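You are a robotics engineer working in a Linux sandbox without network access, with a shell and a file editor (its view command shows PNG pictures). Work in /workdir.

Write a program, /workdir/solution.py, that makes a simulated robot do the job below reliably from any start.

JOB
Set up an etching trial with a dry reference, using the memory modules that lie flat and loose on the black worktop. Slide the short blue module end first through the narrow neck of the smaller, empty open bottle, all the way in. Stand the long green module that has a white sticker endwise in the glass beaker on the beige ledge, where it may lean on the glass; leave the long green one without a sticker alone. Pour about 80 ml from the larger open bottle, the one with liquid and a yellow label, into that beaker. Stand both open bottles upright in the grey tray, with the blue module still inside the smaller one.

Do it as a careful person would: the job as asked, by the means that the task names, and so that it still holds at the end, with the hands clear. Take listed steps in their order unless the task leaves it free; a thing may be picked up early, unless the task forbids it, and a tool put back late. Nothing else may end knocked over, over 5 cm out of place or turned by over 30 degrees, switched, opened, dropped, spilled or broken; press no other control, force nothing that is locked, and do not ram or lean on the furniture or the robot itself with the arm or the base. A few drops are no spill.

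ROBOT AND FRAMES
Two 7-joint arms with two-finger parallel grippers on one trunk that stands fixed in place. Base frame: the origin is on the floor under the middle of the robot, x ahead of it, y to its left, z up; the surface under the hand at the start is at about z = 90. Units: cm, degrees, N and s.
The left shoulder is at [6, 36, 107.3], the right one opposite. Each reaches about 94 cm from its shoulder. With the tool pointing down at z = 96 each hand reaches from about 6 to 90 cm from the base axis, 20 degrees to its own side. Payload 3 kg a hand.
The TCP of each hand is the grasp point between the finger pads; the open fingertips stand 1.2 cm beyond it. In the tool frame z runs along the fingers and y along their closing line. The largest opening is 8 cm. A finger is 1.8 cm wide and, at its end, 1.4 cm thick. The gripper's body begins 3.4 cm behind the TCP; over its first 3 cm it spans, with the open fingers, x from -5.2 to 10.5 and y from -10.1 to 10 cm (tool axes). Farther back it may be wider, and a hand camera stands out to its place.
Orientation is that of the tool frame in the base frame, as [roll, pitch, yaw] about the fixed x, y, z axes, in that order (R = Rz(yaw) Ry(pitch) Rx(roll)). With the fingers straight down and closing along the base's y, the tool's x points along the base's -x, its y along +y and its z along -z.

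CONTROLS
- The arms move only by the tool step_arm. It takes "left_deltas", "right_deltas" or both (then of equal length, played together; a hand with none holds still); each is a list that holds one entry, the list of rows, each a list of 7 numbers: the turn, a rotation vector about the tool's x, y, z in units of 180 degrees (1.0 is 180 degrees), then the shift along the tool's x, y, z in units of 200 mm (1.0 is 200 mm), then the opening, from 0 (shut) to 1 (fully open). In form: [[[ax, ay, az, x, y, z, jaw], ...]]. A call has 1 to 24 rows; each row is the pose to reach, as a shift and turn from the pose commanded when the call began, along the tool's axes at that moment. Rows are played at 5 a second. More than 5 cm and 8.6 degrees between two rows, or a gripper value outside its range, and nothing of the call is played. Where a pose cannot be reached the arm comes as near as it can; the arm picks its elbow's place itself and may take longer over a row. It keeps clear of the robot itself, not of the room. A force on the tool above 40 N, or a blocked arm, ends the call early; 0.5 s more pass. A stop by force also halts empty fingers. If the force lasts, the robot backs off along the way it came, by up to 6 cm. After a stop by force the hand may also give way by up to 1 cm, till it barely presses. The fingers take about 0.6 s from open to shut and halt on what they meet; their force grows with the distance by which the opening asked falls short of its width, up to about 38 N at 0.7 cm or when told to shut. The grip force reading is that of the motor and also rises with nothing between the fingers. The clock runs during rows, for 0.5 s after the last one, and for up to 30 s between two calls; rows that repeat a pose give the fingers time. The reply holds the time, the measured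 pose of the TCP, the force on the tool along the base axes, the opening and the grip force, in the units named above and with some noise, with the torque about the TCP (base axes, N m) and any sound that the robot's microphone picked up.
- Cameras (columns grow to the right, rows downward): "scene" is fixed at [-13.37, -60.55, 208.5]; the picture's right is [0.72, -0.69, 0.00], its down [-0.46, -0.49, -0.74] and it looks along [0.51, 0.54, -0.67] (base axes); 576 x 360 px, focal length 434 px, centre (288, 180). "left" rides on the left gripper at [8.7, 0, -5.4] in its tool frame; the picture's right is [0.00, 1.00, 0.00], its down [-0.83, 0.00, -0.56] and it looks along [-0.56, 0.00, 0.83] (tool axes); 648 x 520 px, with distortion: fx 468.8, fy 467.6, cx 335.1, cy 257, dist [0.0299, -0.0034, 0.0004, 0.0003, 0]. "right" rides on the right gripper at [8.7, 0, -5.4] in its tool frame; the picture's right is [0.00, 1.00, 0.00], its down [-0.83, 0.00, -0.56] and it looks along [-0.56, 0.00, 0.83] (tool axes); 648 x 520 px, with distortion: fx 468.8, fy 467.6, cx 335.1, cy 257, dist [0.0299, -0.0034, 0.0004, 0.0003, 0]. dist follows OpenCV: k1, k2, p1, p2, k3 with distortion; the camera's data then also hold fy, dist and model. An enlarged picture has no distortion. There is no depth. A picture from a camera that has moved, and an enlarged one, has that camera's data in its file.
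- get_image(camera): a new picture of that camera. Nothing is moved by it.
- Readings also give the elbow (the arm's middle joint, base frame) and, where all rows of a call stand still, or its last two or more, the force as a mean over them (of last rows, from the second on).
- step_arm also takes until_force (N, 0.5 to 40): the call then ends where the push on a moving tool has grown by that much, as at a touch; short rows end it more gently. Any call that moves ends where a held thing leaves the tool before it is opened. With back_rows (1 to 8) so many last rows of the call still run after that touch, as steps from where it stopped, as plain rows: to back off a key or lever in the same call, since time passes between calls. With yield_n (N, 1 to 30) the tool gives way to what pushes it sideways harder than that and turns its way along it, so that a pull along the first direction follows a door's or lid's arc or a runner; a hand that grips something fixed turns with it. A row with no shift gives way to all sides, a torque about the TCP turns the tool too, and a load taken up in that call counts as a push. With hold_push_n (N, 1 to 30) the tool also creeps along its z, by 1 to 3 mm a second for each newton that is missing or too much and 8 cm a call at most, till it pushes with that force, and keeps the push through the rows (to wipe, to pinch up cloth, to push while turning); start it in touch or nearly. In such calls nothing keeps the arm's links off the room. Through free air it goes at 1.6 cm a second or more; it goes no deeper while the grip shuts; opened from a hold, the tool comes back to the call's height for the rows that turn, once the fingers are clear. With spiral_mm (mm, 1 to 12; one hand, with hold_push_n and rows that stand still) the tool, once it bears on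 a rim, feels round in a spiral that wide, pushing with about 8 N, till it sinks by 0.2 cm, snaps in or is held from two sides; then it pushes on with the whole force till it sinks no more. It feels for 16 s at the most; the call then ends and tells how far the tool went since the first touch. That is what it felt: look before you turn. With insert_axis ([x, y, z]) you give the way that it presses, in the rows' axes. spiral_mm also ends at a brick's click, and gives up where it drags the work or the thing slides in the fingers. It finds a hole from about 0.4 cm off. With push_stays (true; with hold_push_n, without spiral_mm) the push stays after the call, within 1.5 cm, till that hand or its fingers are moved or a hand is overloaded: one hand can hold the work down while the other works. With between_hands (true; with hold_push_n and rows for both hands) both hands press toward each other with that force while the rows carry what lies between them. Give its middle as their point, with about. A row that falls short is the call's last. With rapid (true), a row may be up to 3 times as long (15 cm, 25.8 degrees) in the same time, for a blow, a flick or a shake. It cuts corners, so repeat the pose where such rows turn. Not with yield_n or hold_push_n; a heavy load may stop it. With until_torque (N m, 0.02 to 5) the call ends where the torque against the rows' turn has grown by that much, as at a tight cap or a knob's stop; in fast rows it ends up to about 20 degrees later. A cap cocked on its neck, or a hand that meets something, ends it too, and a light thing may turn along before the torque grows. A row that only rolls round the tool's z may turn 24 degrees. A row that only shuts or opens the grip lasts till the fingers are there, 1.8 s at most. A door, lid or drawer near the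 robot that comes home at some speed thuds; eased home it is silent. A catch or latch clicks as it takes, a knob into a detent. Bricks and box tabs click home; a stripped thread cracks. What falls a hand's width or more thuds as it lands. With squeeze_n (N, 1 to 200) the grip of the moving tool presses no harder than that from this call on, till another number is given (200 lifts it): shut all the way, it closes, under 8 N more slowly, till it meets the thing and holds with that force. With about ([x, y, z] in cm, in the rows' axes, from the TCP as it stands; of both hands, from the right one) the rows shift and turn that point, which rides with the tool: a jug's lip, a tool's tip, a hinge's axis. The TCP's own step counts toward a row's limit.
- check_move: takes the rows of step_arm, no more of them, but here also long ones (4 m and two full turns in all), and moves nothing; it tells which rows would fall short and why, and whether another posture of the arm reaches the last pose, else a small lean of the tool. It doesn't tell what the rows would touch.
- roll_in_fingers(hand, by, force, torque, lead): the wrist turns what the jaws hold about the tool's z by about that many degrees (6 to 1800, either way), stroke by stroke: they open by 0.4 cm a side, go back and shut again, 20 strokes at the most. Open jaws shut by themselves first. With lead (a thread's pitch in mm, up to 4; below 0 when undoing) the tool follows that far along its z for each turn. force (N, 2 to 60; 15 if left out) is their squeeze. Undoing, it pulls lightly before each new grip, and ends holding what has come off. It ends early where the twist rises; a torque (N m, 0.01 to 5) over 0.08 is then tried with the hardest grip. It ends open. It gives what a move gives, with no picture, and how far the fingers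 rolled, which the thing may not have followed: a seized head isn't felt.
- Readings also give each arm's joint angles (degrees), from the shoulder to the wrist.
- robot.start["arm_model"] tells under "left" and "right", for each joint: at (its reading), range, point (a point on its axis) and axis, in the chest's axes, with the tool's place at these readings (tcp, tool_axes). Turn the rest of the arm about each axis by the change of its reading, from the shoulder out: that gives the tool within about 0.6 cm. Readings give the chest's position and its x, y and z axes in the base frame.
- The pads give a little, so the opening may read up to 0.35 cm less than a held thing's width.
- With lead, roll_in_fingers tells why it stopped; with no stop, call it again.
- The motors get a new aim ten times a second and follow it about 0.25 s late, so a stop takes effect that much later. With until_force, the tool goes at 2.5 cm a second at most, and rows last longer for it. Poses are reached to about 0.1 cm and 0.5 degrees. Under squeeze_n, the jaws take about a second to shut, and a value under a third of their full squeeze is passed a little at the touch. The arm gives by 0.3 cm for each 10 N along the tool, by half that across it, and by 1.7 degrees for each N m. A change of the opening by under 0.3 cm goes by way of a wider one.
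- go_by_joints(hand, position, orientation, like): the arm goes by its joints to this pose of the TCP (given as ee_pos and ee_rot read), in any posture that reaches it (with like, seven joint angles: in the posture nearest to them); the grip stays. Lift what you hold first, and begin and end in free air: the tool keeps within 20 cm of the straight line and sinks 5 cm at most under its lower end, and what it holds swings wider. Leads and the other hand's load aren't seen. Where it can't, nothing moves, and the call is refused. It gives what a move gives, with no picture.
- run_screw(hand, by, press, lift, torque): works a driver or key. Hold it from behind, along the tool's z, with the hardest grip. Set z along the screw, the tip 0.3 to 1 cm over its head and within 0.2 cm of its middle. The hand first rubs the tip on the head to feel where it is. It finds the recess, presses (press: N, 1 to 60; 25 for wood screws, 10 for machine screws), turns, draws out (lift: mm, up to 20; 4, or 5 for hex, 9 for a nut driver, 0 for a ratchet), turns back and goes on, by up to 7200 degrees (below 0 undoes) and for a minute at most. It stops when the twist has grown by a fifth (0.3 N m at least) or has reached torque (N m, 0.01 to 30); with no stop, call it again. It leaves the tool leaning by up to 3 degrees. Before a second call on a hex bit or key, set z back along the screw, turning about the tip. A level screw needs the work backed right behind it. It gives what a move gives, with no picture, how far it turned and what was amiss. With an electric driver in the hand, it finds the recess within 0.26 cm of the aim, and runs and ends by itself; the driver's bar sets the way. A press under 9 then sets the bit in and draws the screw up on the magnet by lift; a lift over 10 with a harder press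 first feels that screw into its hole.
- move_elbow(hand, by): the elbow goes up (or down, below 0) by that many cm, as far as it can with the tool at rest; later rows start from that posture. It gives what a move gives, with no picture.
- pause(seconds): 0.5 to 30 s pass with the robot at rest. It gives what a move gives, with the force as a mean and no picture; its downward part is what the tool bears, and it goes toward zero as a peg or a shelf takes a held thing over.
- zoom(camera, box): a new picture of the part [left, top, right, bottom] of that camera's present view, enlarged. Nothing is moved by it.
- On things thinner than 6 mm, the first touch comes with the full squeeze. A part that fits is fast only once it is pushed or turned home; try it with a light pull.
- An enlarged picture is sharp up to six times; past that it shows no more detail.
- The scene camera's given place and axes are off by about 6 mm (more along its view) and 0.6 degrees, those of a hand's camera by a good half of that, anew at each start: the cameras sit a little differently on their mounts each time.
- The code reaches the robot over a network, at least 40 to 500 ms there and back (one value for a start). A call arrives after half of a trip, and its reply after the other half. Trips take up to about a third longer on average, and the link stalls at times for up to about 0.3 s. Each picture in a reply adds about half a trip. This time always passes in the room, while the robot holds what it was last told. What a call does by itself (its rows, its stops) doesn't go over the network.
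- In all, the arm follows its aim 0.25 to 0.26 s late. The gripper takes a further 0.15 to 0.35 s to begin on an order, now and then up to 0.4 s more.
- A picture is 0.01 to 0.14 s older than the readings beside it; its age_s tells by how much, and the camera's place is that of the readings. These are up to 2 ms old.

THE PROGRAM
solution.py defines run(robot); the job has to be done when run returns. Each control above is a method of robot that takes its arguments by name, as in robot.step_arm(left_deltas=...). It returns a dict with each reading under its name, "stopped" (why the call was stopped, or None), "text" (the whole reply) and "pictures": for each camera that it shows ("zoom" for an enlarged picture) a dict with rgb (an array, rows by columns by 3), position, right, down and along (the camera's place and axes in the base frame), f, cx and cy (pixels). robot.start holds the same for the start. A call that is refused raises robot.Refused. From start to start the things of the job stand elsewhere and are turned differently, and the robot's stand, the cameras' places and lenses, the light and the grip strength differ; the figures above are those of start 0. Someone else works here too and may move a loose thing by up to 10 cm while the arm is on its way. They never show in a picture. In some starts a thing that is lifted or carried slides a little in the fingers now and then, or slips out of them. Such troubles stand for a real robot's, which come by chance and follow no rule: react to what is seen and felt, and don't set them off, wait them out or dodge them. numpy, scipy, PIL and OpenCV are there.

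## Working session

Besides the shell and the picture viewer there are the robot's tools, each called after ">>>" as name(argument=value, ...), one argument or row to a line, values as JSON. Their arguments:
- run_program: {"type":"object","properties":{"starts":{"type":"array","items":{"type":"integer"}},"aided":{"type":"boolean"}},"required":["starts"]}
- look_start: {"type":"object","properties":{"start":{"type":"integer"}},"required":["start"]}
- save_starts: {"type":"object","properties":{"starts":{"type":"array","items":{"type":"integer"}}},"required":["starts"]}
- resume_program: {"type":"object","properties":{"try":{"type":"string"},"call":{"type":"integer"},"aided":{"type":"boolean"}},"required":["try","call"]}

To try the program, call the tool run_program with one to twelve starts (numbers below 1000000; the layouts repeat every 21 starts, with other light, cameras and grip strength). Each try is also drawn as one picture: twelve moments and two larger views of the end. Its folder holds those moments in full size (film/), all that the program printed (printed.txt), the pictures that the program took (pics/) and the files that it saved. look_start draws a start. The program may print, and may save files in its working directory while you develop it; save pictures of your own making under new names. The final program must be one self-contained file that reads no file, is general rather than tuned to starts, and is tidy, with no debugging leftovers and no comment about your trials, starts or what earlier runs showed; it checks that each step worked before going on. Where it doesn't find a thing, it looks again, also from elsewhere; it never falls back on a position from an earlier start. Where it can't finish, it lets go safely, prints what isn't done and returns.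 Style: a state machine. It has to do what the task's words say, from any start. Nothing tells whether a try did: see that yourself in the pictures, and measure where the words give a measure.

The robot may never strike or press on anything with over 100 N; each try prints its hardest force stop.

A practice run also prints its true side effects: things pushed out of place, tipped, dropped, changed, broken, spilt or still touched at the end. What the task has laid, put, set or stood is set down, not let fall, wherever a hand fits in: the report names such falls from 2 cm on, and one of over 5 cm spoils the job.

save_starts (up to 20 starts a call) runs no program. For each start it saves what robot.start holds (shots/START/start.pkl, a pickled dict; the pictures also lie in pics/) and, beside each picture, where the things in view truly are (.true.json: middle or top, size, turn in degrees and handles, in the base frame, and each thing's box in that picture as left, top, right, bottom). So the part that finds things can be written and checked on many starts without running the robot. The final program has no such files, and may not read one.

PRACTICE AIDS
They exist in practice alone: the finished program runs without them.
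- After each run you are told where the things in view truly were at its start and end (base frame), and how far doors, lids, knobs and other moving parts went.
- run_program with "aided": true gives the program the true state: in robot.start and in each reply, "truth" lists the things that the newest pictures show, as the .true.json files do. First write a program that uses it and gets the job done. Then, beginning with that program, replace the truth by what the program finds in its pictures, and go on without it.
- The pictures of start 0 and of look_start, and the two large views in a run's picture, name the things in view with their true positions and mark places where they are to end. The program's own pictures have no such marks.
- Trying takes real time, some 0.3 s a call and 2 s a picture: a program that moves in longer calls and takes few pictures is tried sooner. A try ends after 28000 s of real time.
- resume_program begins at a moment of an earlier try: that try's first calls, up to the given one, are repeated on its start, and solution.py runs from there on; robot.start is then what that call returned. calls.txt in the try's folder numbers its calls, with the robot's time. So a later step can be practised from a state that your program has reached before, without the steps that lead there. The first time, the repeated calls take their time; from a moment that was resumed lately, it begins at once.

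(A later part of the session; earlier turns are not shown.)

```bash
cd /workdir; cp -r src old/src_032; wc -l src/*; cat src/e_job.py
```

```text
  127 src/a_core.py
  126 src/b_arm.py
  456 src/c_move.py
  541 src/d_eye.py
  640 src/e_job.py
 1890 total


# ---------------------------------------------------------------- grasps and placings

BITE = {"blue": 0.7, "green": 1.1}   # from a module's end to where the fingers' lower corner meets it
MODULE_OPENING = 4.6
LEAN = 20                            # of the green module in the beaker


def camera_at(eye, target, roll):
    """The tool pose whose camera looks from the eye at the target."""
    along = unit(target - eye)
    return pose(spin(along, roll) @ axes(along, (0.01, 1, 0.01)), eye) @ inverse(CAMERA_MOUNT)


def hover_options(x, y):
    """Places where a camera looks down on a spot from high above."""
    spot = np.array([x, y, TABLE])
    return [Option(back / 5 + down / 5, [camera_at(spot + (-back, 0, 58 - down), spot, roll)])
            for back, down, roll in product((0, 6, 12), (0, 6), (0, 180))]


def view_options(arm, name, T):
    """Places where an arm's camera sees a thing past the other arm, and best not through glass."""
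    room, (centres, radii) = arm.room, arm.other.occupied()
    points, options = apply(T, PATTERNS[name].points), []
    glasses = [(glass, inverse(place)) for glass, place in room.things.items() if glass in GLASS and glass != name]
    for towards, rise, distance in product(range(0, 360, 30), (35, 50, 65, 80), (36, 52, 68)):
        eye = points.mean(0) + slope(towards, rise) * distance
        rays = np.linspace(points[::6], eye, 20)[1:]
        hidden = hidden_share(rays, centres, radii)
        if hidden < 0.6 and abs(slope(towards, rise) @ T[:3, 2]) > 0.5:
            blurred = sum((thing_distance(glass, apply(frame, rays)) < 0).any(0).mean() for glass, frame in glasses)
            cost = 8 * hidden + 3 * blurred + abs(rise - 65) / 20 + distance / 40 + 6 * room.has_failed_from(eye, 18)
            options += [Option(cost, [camera_at(eye, points.mean(0), roll)], sight=rays) for roll in range(0, 360, 90)]
    return options


def module_grasp(name, module, end, tilt):
    """Fingers on the long edges near one end of a flat module, tilted towards its free end."""
    free = 0 if end > 0 else 180
    rotation = axes(slope(free, tilt - 90), slope(free, tilt))
    corner = -heading(free) * (MODULES[name][0] / 2 - BITE[name]) - UP * 0.1
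    upper = module if module[2, 2] > 0 else module @ TURNED_OVER
    return upper @ pose(rotation, corner - rotation @ (-FINGER_HALF_WIDTH, 0, FINGER_TIP))


def crowding(room, grasp):
    """The cost of a grasp whose fingers would come down on the module that is to be left alone."""
    if "plain" not in room.things:
        return 0
    tips = [(-FINGER_HALF_WIDTH, side * y, FINGER_TIP) for side in (1, -1) for y in np.arange(1.6, 3.8, 0.5)]
    return 6 * (thing_distance("plain", apply(inverse(room.things["plain"]) @ grasp, tips)).min() < 0.5)


def end_down(grip, position, facing, lean=0):
    """The tool pose that has a held module's free end at the position, pointing down."""
    end = -np.sign(inverse(grip.pose)[0, 3])
    side = np.sign((inverse(grip.pose) @ CAMERA_MOUNT)[2, 3])
    free_end = grip.pose @ pose(np.diag([end, end * side, side]), (end * MODULES[grip.name][0] / 2, 0, 0))
    return pose(axes(slope(facing, -lean), -UP), position) @ inverse(free_end)


def insertion_options(room, grip):
    """The camera is to look along the ledge, so that it sees the rim against a plain ground."""
    rim = room.place("sample") + UP * GLASS["sample"].height
    options = []
    for facing in range(0, 360, 15):
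        poses = [end_down(grip, rim + UP * height, facing) for height in (3, -4.7)]
        cost = 2 * abs(heading(facing)[0]) + 6 * room.has_failed_from((poses[0] @ CAMERA_MOUNT)[:3, 3], 6)
        options.append(Option(cost, poses, facing))
    return options


def standing_options(room, grip, away):
    """The module is to lean about towards the heading given, away from the side that is poured from."""
    floor = room.place("beaker") + UP * GLASS_FLOOR
    options = []
    for facing, side in product(range(0, 360, 15), (1, -1)):
        towards = heading(facing) * side
        off = abs(wrap(bearing(towards) - away))
        if off <= 100:
            poses = [end_down(grip, floor + UP * 11, facing), end_down(grip, floor + UP * 4, facing),
                     end_down(grip, floor + UP * 0.7 - towards, facing, side * LEAN)]
            options.append(Option((off / 50) ** 2, poses))
    return options


def bottle_grasps(name, bottle, to_pour):
    """Round the body from the side to pour, else round the neck from above."""
    glass, options = GLASS[name], []
    height, short, pitches = (BODY_GRASP, 0.7, (20, 30, 12)) if to_pour else (glass.height - 1.0, 0, (90, 70, 50))
    for (rank, pitch), yaw in product(enumerate(pitches), range(0, 360, 15 if to_pour else 30)):
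        grasp = pose(axes(slope(yaw, -pitch), slope(yaw, 90 - pitch)), bottle + UP * height - heading(yaw) * short)
        above = shifted(grasp, UP * (glass.height - height + 3))
        options.append(Option(rank * 0.7, [shifted(above, UP * 2 - heading(yaw) * 2), above, grasp]))
    return options


def pour_pose(grip, beaker, way, twist, tilt):
    """The tool pose that has the bottle tilted towards a heading, with its lip close over the beaker."""
    bottle, tilting = GLASS[grip.name], spin(heading(way + 90), tilt)
    tilts = (0, 30, 50, 70, 80)
    lip = (beaker + UP * np.interp(tilt, tilts, (16.2, 15.2, 14.2, 12.6, 12.0))
           - heading(way) * np.interp(tilt, tilts, (7.8, 4.8, 2.7, 1.2, 0.7)))
    foot = lip - tilting @ (heading(way) * bottle.neck + UP * bottle.height)
    turn = spin(UP, way + twist - bearing(inverse(grip.pose)[:3, 2]))
    return pose(tilting @ turn, foot) @ inverse(grip.pose)


def pour_options(room, grip, tool):
    beaker, options = room.place("beaker"), []
    for turn, twist in product(range(-90, 91, 15), range(-90, 91, 30)):
        way = bearing(tool[:3, 2]) + turn - twist
        options.append(Option(abs(turn) / 90 + abs(twist) / 120,
                              [pour_pose(grip, beaker, way, twist, tilt) for tilt in (0, 30, 50, 70, 80, 90, 98)],
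                              (way, twist)))
    return options


def setting_options(grip, tool, spots, height):
    """An upright bottle comes down from a height on one of the spots, each given with its cost."""
    rotation = (tool @ grip.pose)[:3, :3]
    upright = spin(UP, bearing(rotation[:, 0]))
    options = []
    for (cost, spot), turn in product(spots, range(-150, 151, 30)):
        down = pose(spin(UP, turn) @ upright, spot) @ inverse(grip.pose)
        options.append(Option(cost + abs(turn) / 120, [shifted(down, UP * height), shifted(down, UP * 2.2)]))
    return options


def tray_spots(room, name):
    """A place at each end of the tray, with its cost.

    The end nearer to the other bottle is better left free, and so is one that juts out over the ledge's edge.
    """
    spots = apply(room.things["tray"], [(side * (7.4 - GLASS[name].radius), 0, 0.2) for side in (1, -1)])
    other, = set(BOTTLES) - {name}
    distances = np.linalg.norm(spots - room.place(other), axis=1)
    jutting = np.maximum(room.corner[0] - LEDGE_DEPTH + 2 - spots[:, 0], 0)
    return list(zip(distances.max() - distances + 8 * jutting, spots))


def foot_of(name, module):
    """The middle of a module's lower end."""
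    return min(apply(module, np.array([(1, 0, 0), (-1, 0, 0)]) * MODULES[name] / 2), key=lambda end: end[2])


def on_floor(name, module):
    """A module's pose when it has sunk straight down to the floor of a glass."""
    return shifted(module, UP * (TABLE + GLASS_FLOOR - foot_of(name, module)[2]))


def stands_in(room, name, module, glass):
    """Whether a module has its lower end on the floor of a glass."""
    foot = foot_of(name, module) - room.place(glass)
    return np.linalg.norm(foot[:2]) < GLASS[glass].radius and foot[2] < 2 and abs(module[2, 0]) > 0.7


def in_tray(room, name):
    return room.tray_distance(room.place(name)) < -GLASS[name].radius


# ---------------------------------------------------------------- the state machine

POUR_ML = 80
NEWTONS_PER_ML = 0.0098
ML_PER_DEGREE = 8.7   # what the large bottle gives for each degree of tilt, once it flows
AWKWARD = 9.0         # a plan that costs more lifts a bottle high or blocks the other's way
TRIES = 7             # at each step


class State(Enum):
    ORIENT = auto()
    SURVEY = auto()
    PICK_MODULE = auto()
    INSERT = auto()
    STAND = auto()
    CONFIRM = auto()
    PICK_BOTTLE = auto()
    POUR = auto()
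    STOW = auto()
    CHECK = auto()
    REGRIP = auto()
    RECOVER = auto()
    GIVE_UP = auto()
    DONE = auto()


Step = namedtuple("Step", "words thing target pick use")
STEPS = (
    Step("the blue module into the small bottle", "blue", "sample", State.PICK_MODULE, State.INSERT),
    Step("the green module into the beaker", "green", "beaker", State.PICK_MODULE, State.STAND),
    Step(f"{POUR_ML} ml into the beaker", "etchant", "beaker", State.PICK_BOTTLE, State.POUR),
    Step("the large bottle into the tray", "etchant", "tray", State.PICK_BOTTLE, State.STOW),
    Step("the small bottle into the tray", "sample", "tray", State.PICK_BOTTLE, State.STOW),
)


class Job:
    """Each state is a method that does its part, checks it and returns the next state."""

    def __init__(self, robot):
        self.room = Room()
        self.left, self.right = self.arms = [Arm(robot, side, self.room) for side in ("left", "right")]
        self.left.other, self.right.other = self.right, self.left
        self.todo = list(STEPS)
        self.oriented = False
        self.troubles = Counter()
        self.bad_grasps = []   # from which no way led on
        self.full_weight = None
        self.poured = 0.0

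    def run(self):
        state = State.ORIENT
        while state is not State.DONE:
            try:
                state = getattr(self, state.name.lower())()
            except Trouble as trouble:
                print(f"{state.name}: {trouble}")
                self.troubles[len(self.todo)] += 1
                remedy = State.REGRIP if isinstance(trouble, PoorGrip) else State.RECOVER
                state = remedy if self.troubles[len(self.todo)] < TRIES else State.GIVE_UP

    @property
    def step(self):
        return self.todo[0]

    @property
    def holder(self):
        return next((arm for arm in self.arms if arm.grip), None)

    def step_done(self):
        print(f"Done: {self.step.words}.")
        self.todo.pop(0)
        self.room.poor_views.clear()
        if not self.todo:
            return State.CHECK
        return self.step.use if self.holder else State.SURVEY

    # ---- looking

    def note(self, name, T):
        """Record where a thing is, and move the module in it along. Returns how far it has moved."""
        shift = T[:3, 3] - self.room.things.get(name, T)[:3, 3]
        if name == "beaker" and STEPS[1] not in self.todo:
            self.room.things["green"] = shifted(self.room.things["green"], shift)
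        self.room.things[name] = T
        return shift

    def look_again(self, name, view, finder=find_near):
        """Refine a thing's place from a new picture. Returns the correction, which has to be small."""
        known, T = self.room.things[name], finder(name, view, self.room)
        if T is None:
            self.room.poor_views.append(view.position)
            raise Trouble(f"the {name} is not where it was")
        shift = self.note(name, T)
        if np.linalg.norm(shift) > 1.8 or (name not in GLASS and gap(known, T)[1] > 8):
            raise Trouble(f"the {name} has been moved")
        return shift

    def watch(self, arm, name):
        """Look again at a thing with the camera of an arm that has been aimed at it."""
        return self.look_again(name, close_view(arm, name, self.room.things[name], 5))

    def watch_grip(self, arm):
        """See how a bottle sits between the fingers. One that has slid far is taken anew, unless it has arrived."""
        arm.check_grip()
        if arm.holds_body():
            grip = find_bottle_in_hand(arm, take_view(arm))
            if grip is None:
                raise PoorGrip("the large bottle is not seen where it should sit in the fingers")
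            arm.grip = grip
        elif self.room.tray_distance(arm.load()[:3, 3]) > 0 and hangs_by_fingertips(arm, take_view(arm)):
            raise PoorGrip(f"the {arm.grip.name} bottle has slid to the fingertips")

    def note_all(self, names, views):
        """Find things in the pictures, the easier ones first. Returns those that were not seen."""
        missing = []
        for name in sorted(names, key=list(PATTERNS).index):
            T = find(name, views, self.room)
            if T is None:
                missing.append(name)
            else:
                self.note(name, T)
        return missing

    def overview(self):
        """A picture from high over the ledge with each hand."""
        x, y = self.room.corner
        inner_first = sorted(self.arms, key=lambda arm: arm.outwards * arm.T[1, 3])
        placed = [arm for arm in inner_first if arm.go(hover_options(x - 14, y + 44 + arm.outwards * 22))]
        return [take_view(arm) for arm in placed]

    def target_views(self, arm):
        """Places for an arm's camera to watch the target that the other arm is about to go to."""
        return view_options(arm, self.step.target, self.room.things[self.step.target])

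    def search(self, name):
        """Look for a thing from other places: where it was, then along the ledge and the worktop."""
        places = [self.room.corner + (dx, dy) for dx in ((8, -16) if name in MODULES else (-16, 8))
                  for dy in (40, 15, 65, 90)]
        if name in self.room.things:
            places[:0] = [self.room.place(name)[:2]] * 2
        for place in places:
            T = pose(position=(*place, TABLE))
            arm = self.holder.other if self.holder else self.by_distance(T[:3, 3])[0]
            if not self.holder:
                arm.other.park()
            if arm.go(view_options(arm, name, T)):
                view = take_view(arm)
                if not self.note_all([name], [view]):
                    return
                self.room.poor_views.append(view.position)
        if self.holder:
            raise PoorGrip(f"both hands are needed to look for the {name}")
        raise Trouble(f"the {name} was not found")

    def was_left_in_glass(self):
        """Whether the step's module left the fingers where it has to fall into its glass."""
        name, things = self.step.thing, self.room.things
        return (name in MODULES and name in things and self.step.target in things
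                and stands_in(self.room, name, on_floor(name, things[name]), self.step.target))

    # ---- handling

    def by_distance(self, point):
        return sorted(self.arms, key=lambda arm: np.linalg.norm(point - arm.chain.shoulder))

    def reach_for(self, options, opening):
        """Bring an arm over the grasp from which the whole step is carried out with most ease."""
        name, choices = self.step.thing, []
        options = [option for option in options
                   if not any(np.less(gap(option.poses[-1], bad), (2, 12)).all() for bad in self.bad_grasps)]
        for arm in self.arms:
            arm.park()
        for arm in self.arms:
            least = np.inf
            for rank, plan in enumerate(islice(arm.plans(options, tool_balls(opening), [name]), 40)):
                if least < plan.cost + 1 + rank / 2:
                    break
                thing = self.room.things.pop(name)
                onward = self.placing_plan(arm, plan.postures[-1], Grip(name, inverse(plan.poses[-1]) @ thing))
                self.room.things[name], arm.claimed = thing, arm.claimed[:0]
                if onward:
                    choices.append((plan.cost + onward.cost, arm, plan))
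                    least = min(least, choices[-1][0])
        for _, arm, plan in sorted(choices, key=lambda choice: choice[0]):
            if arm.start_on(plan):
                arm.asked_opening = opening
                return arm, plan.option
        raise Trouble(f"there is no way to take the {name}")

    def placing_plan(self, arm, posture, grip):
        """The best way to bring a held thing to the step's target while the other hand can watch, or None."""
        target, options = self.step.target, self.placing_options(grip, arm.chain.tool(posture))
        if grip.name in MODULES:
            plans = arm.plans(options, tool_balls(MODULES[grip.name][1], grip), [target])
        else:
            plans = arm.carry_plans(posture, options, grip)
        for plan in islice(plans, 4):
            arm.claim(plan)
            if self.step.use is State.INSERT or any(arm.other.plans(self.target_views(arm.other), arm.other.balls())):
                return plan
        return None

    def approach(self):
        """Plan the held thing's way, bring a module over the target, and aim the other camera. Returns arm and plan."""
        arm = self.holder
        arm.other.park()
        if arm.holds_bottle():
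            self.watch_grip(arm)
        else:
            arm.rise()
        plan = self.placing_plan(arm, arm.posture, arm.grip)
        if self.step.use is State.STOW and arm.holds_body() and (not plan or plan.cost > AWKWARD):
            raise PoorGrip("the large bottle is better carried to the tray by its neck")
        if (plan and (arm.holds_bottle() or arm.start_on(plan))
                and (self.step.use is State.INSERT or arm.other.go(self.target_views(arm.other)))):
            return arm, plan
        self.bad_grasps.append(arm.origin @ inverse(arm.first_grip.pose))
        raise PoorGrip(f"there is no way to the {self.step.target} with this grasp")

    def placing_options(self, grip, tool):
        use = self.step.use
        if use is State.INSERT:
            return insertion_options(self.room, grip)
        if use is State.STAND:
            return standing_options(self.room, grip, bearing(self.room.place("beaker") - self.left.chain.shoulder))
        if use is State.POUR:
            return pour_options(self.room, grip, tool)
        return setting_options(grip, tool, tray_spots(self.room, grip.name), OVER_RIM - 0.2)

    def carry(self, arm, plan):
        """Carry a bottle while the other hand's camera watches the target.

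        Returns the target's correction; None if the bottle has swung in the fingers, which calls for a new plan.
        """
        target, planned = self.step.target, arm.grip
        shift = self.watch(arm.other, target)
        path = densify([arm.T] + plan.poses, 1, 4)[1:]
        for leg in np.array_split(path, int(np.ceil(len(path) / 18))):
            arm.follow([shifted(T, shift) for T in leg], speed=6, turn_rate=20)
            self.watch_grip(arm)
            shift = shift + self.watch(arm.other, target)
        return shift if gap(planned.pose, arm.grip.pose)[1] < 2.5 else None

    def let_go(self, arm):
        """Open the fingers that a thing has slipped from; it is expected below them."""
        name, T = arm.grip.name, arm.load()
        arm.grip, self.room.things[name] = None, T
        if arm.opening > 2:   # a bottle that has slid down may hang by its neck
            arm.feel(UP * (TABLE - T[2, 3]), 2.5)
        arm.set_opening(MODULE_OPENING if name in MODULES else FULL_OPENING)
        if not self.was_left_in_glass():
            self.room.things[name] = pose(arm.origin[:3, :3], (*T[:2, 3], arm.origin[2, 3]))

    def raise_hands(self):
        """Open a hand that has lost its load, and get both out from among the things."""
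        for arm in self.arms:
            if arm.has_lost_grip():
                self.let_go(arm)
            arm.rise()

    def put_back(self, arm):
        """Set what an arm holds down where it was taken from or, a bottle, on a free spot of the ledge."""
        if arm.grip.name in MODULES:
            way = arm.go([Option(0, [shifted(arm.origin @ inverse(arm.grip.pose), UP * 2)])])
        else:
            below = np.array([*arm.load()[:2, 3], TABLE])
            spots = [arm.origin[:3, 3], below] + [below + heading(a) * 10 for a in range(0, 360, 45)]
            spots = [(np.linalg.norm(spot - below) / 10, spot) for spot in spots
                     if 5 < self.room.corner[0] - spot[0] < LEDGE_DEPTH - 5]
            options = setting_options(arm.grip, arm.T, spots, OVER_LEDGE)
            way = next(arm.carry_plans(arm.posture, options, arm.grip), None)
        if not way:
            raise Trouble(f"there is no way to put the {arm.grip.name} back")
        arm.follow(way.poses, speed=4, turn_rate=20, until_force=5)
        arm.set_down(min(FULL_OPENING, arm.opening + 3))
        arm.rise()

    # ---- states

    def orient(self):
        """Find how each camera sits on its hand, and where the hood is."""
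        views = []
        for x, y in ((40, 24), (38, 34), (46, 14), (40, 4)):
            for arm in self.arms:
                if arm.lens is None:
                    calibrate(arm)
            if all(arm.lens for arm in self.arms):
                views += [take_view(arm) for arm in self.arms]
                corner = find_corner(views)
                if corner is not None:
                    self.room.corner, self.oriented = corner, True
                    return State.SURVEY
            for arm in self.arms:
                arm.go(hover_options(x, y * arm.outwards))
        raise Trouble("the ledge was not found")

    def survey(self):
        """See where everything is now; search for what the next step needs."""
        if self.holder:
            self.search(self.step.target)
            return self.step.use
        names = {"tray", *GLASS, self.step.thing} | ({"plain"} if self.step.thing == "green" else set())
        for name in self.note_all(names, self.overview()):
            if name in (self.step.thing, self.step.target) or (name != "plain" and name not in self.room.things):
                self.search(name)
        return self.step.pick

    def pick_module(self):
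        name = self.step.thing
        module, options = self.room.things[name], []
        for end, tilt in product((1, -1), range(25, 51, 5)):
            grasp = module_grasp(name, module, end, tilt)
            cost = abs(tilt - 45) / 10 + crowding(self.room, grasp)
            options.append(Option(cost, [shifted(grasp, UP * 10), grasp], (end, tilt)))
        arm, option = self.reach_for(options, MODULE_OPENING)
        for height in (3, 0.6):
            self.look_again(name, take_view(arm))
            arm.follow([shifted(module_grasp(name, self.room.things[name], *option.note), UP * height)])
        if not arm.feel(-UP * 1.4, 2.0, 0.04):
            raise Trouble(f"nothing was felt beside the {name} module")
        arm.take(name, MODULES[name][1])
        arm.follow([shifted(arm.T, UP * 2)], speed=2)
        arm.grip = find_module_in_hand(arm, take_view(arm))
        return self.step.use

    def insert(self):
        """Line the module's end up with the neck in the hand's own camera, and slide it in."""
        arm, (_, option, *_) = self.approach()
        arm.follow(option.poses[:1])
        for look in range(10):
            view = take_view(arm)
            arm.grip = find_module_in_hand(arm, view)
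            if look:   # the first look is from too high up to show the neck
                self.look_again("sample", view, find_neck)
            aim = end_down(arm.grip, self.room.place("sample") + UP * (GLASS["sample"].height + 1.2), option.note)
            error = (aim - arm.T)[:3, 3] @ arm.load()[:3, :3]
            if (np.abs(error) < (0.3, 0.07, 0.25)).all() and gap(aim, arm.T)[1] < 2:
                arm.feel(-UP * 6.5, 1.5, 0.06)
                if aim[2, 3] - arm.T[2, 3] > 4.9:
                    break
                arm.follow([shifted(arm.T, UP * (aim - arm.T)[2, 3])], speed=3)
            else:
                arm.follow([aim], speed=3, until_force=4)
        else:
            raise Trouble("the blue module does not go through the neck")
        arm.release(MODULE_OPENING)
        arm.follow([shifted(arm.T, UP * 3)], speed=3)
        return State.CONFIRM

    def stand(self):
        """Lower the module onto the beaker's floor, already leaning, while the other hand watches the beaker."""
        arm, plan = self.approach()
        way, shift = [T @ arm.grip.pose for T in plan.option.poses], np.zeros(3)
        for leg in (way[:1], way[1:2], way[2:]):
            arm.grip = find_module_in_hand(arm, take_view(arm))
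            shift = shift + self.watch(arm.other, "beaker")
            arm.follow([shifted(T, shift) @ inverse(arm.grip.pose) for T in leg], speed=4, until_force=4)
        arm.set_down(MODULE_OPENING)
        return State.CONFIRM

    def confirm(self):
        """See that the module stands in its glass, from other places if need be; else go and look for it."""
        name, glass = self.step.thing, self.step.target
        expected = on_floor(name, self.room.things[name])
        arm = min(self.arms, key=lambda arm: gap(arm.T, expected)[0])
        pivots = [expected[:3, 3] + share * (expected[:3, 3] - foot_of(name, expected)) for share in (-0.3, 0.45)]
        view = take_view(arm)
        arm.rise()
        for more_views in (True, True, True, False):
            T = follow_module(name, view, expected, pivots, np.arange(-1, 1.1, 0.5))
            if T is not None and stands_in(self.room, name, T, glass):
                self.room.things[name] = T
                if glass in BOTTLES:
                    del self.room.things[name]
                return self.step_done()
            self.room.poor_views.append(view.position)
            if more_views and arm.go(view_options(arm, name, expected)):
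                view = close_view(arm, name, expected)
        print(f"The {name} module is not seen standing in the {glass}.")
        return State.SURVEY

    def pick_bottle(self):
        name, to_pour = self.step.thing, self.step.use is State.POUR
        arm, option = self.reach_for(bottle_grasps(name, self.room.place(name), to_pour), FULL_OPENING)
        arm.follow(option.poses[:1])
        shift = self.look_again(name, take_view(arm))
        arm.follow([shifted(option.poses[1], shift)], speed=4)
        shift = shift + self.look_again(name, take_view(arm))
        arm.follow([shifted(T, shift) for T in option.poses[1:]], speed=4, until_force=4)
        arm.take(name, 2 * (GLASS[name].radius if to_pour else GLASS[name].neck))
        arm.follow([shifted(arm.T, UP * 2)], speed=2)
        arm.check_grip()
        return self.step.use

    def pour(self):
        """Tilt in steps, and weigh after each what has left the bottle."""
        if self.full_weight is None:
            weight = np.mean([self.holder.weigh(30) for _ in range(2)])
            self.watch_grip(self.holder)   # a bottle that has slid down may have stood on the ledge
            self.full_weight = weight
        arm, plan = self.approach()
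        if self.carry(arm, plan) is None:
            return State.POUR

        def tilted(*tilts):
            return [pour_pose(arm.grip, self.room.place("beaker"), *plan.option.note, tilt) for tilt in tilts]

        try:
            arm.follow(tilted(0, 30, 50, 70), speed=6, turn_rate=15)
            tilt = 86.5
            while tilt < 98:
                arm.grip = find_bottle_in_hand(arm, take_view(arm)) or arm.grip
                self.watch(arm.other, "beaker")
                arm.follow(tilted(tilt), turn_rate=8)
                arm.weigh(5)
                self.poured = (self.full_weight - arm.weigh(30)) / NEWTONS_PER_ML
                print(f"At {tilt:.1f} degrees {self.poured:.0f} ml have been poured.")
                if self.poured > POUR_ML - 6:
                    break
                tilt += min(POUR_ML - self.poured, 45) / ML_PER_DEGREE
        finally:
            reached = np.degrees(np.arccos(min(1, arm.load()[2, 2])))
            arm.follow(tilted(*(tilt for tilt in (80, 70, 50, 30, 0) if tilt <= reached)), speed=8, turn_rate=20)
        if self.poured <= POUR_ML - 6:
            raise Trouble(f"only {self.poured:.0f} ml came out")
        return self.step_done()

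    def stow(self):
        name = self.step.thing
        arm, plan = self.approach()
        shift = self.carry(arm, plan)
        if shift is None:
            return State.STOW
        arm.follow([shifted(T, shift) for T in plan.option.poses], speed=4, until_force=4)
        arm.set_down(FULL_OPENING)
        arm.rise()
        self.look_again(name, take_view(arm))
        if not in_tray(self.room, name):
            raise Trouble(f"the {name} bottle does not stand in the tray")
        return self.step_done()

    def check(self):
        """With the hands clear, see that it all still holds."""
        for name in self.note_all({"tray", *GLASS}, self.overview()):
            self.search(name)
        self.todo = [step for step in STEPS if step.use is State.STOW and not in_tray(self.room, step.thing)]
        if self.todo:
            raise Trouble("a bottle is no longer in the tray")
        print("The job is done.")
        return State.DONE

    def regrip(self):
        self.put_back(self.holder)
        return State.SURVEY

    def recover(self):
        self.raise_hands()
        if not self.oriented:
            return State.ORIENT
        if not self.todo:
            return State.CHECK
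        return State.CONFIRM if self.was_left_in_glass() else State.SURVEY

    def give_up(self):
        try:
            self.raise_hands()
            if self.holder:
                self.put_back(self.holder)
        except Trouble as trouble:
            print(f"The hand could not be emptied: {trouble}")
        print("Not done:", "; ".join(step.words for step in self.todo) or "the last check")
        return State.DONE


def run(robot):
    Job(robot).run()
```

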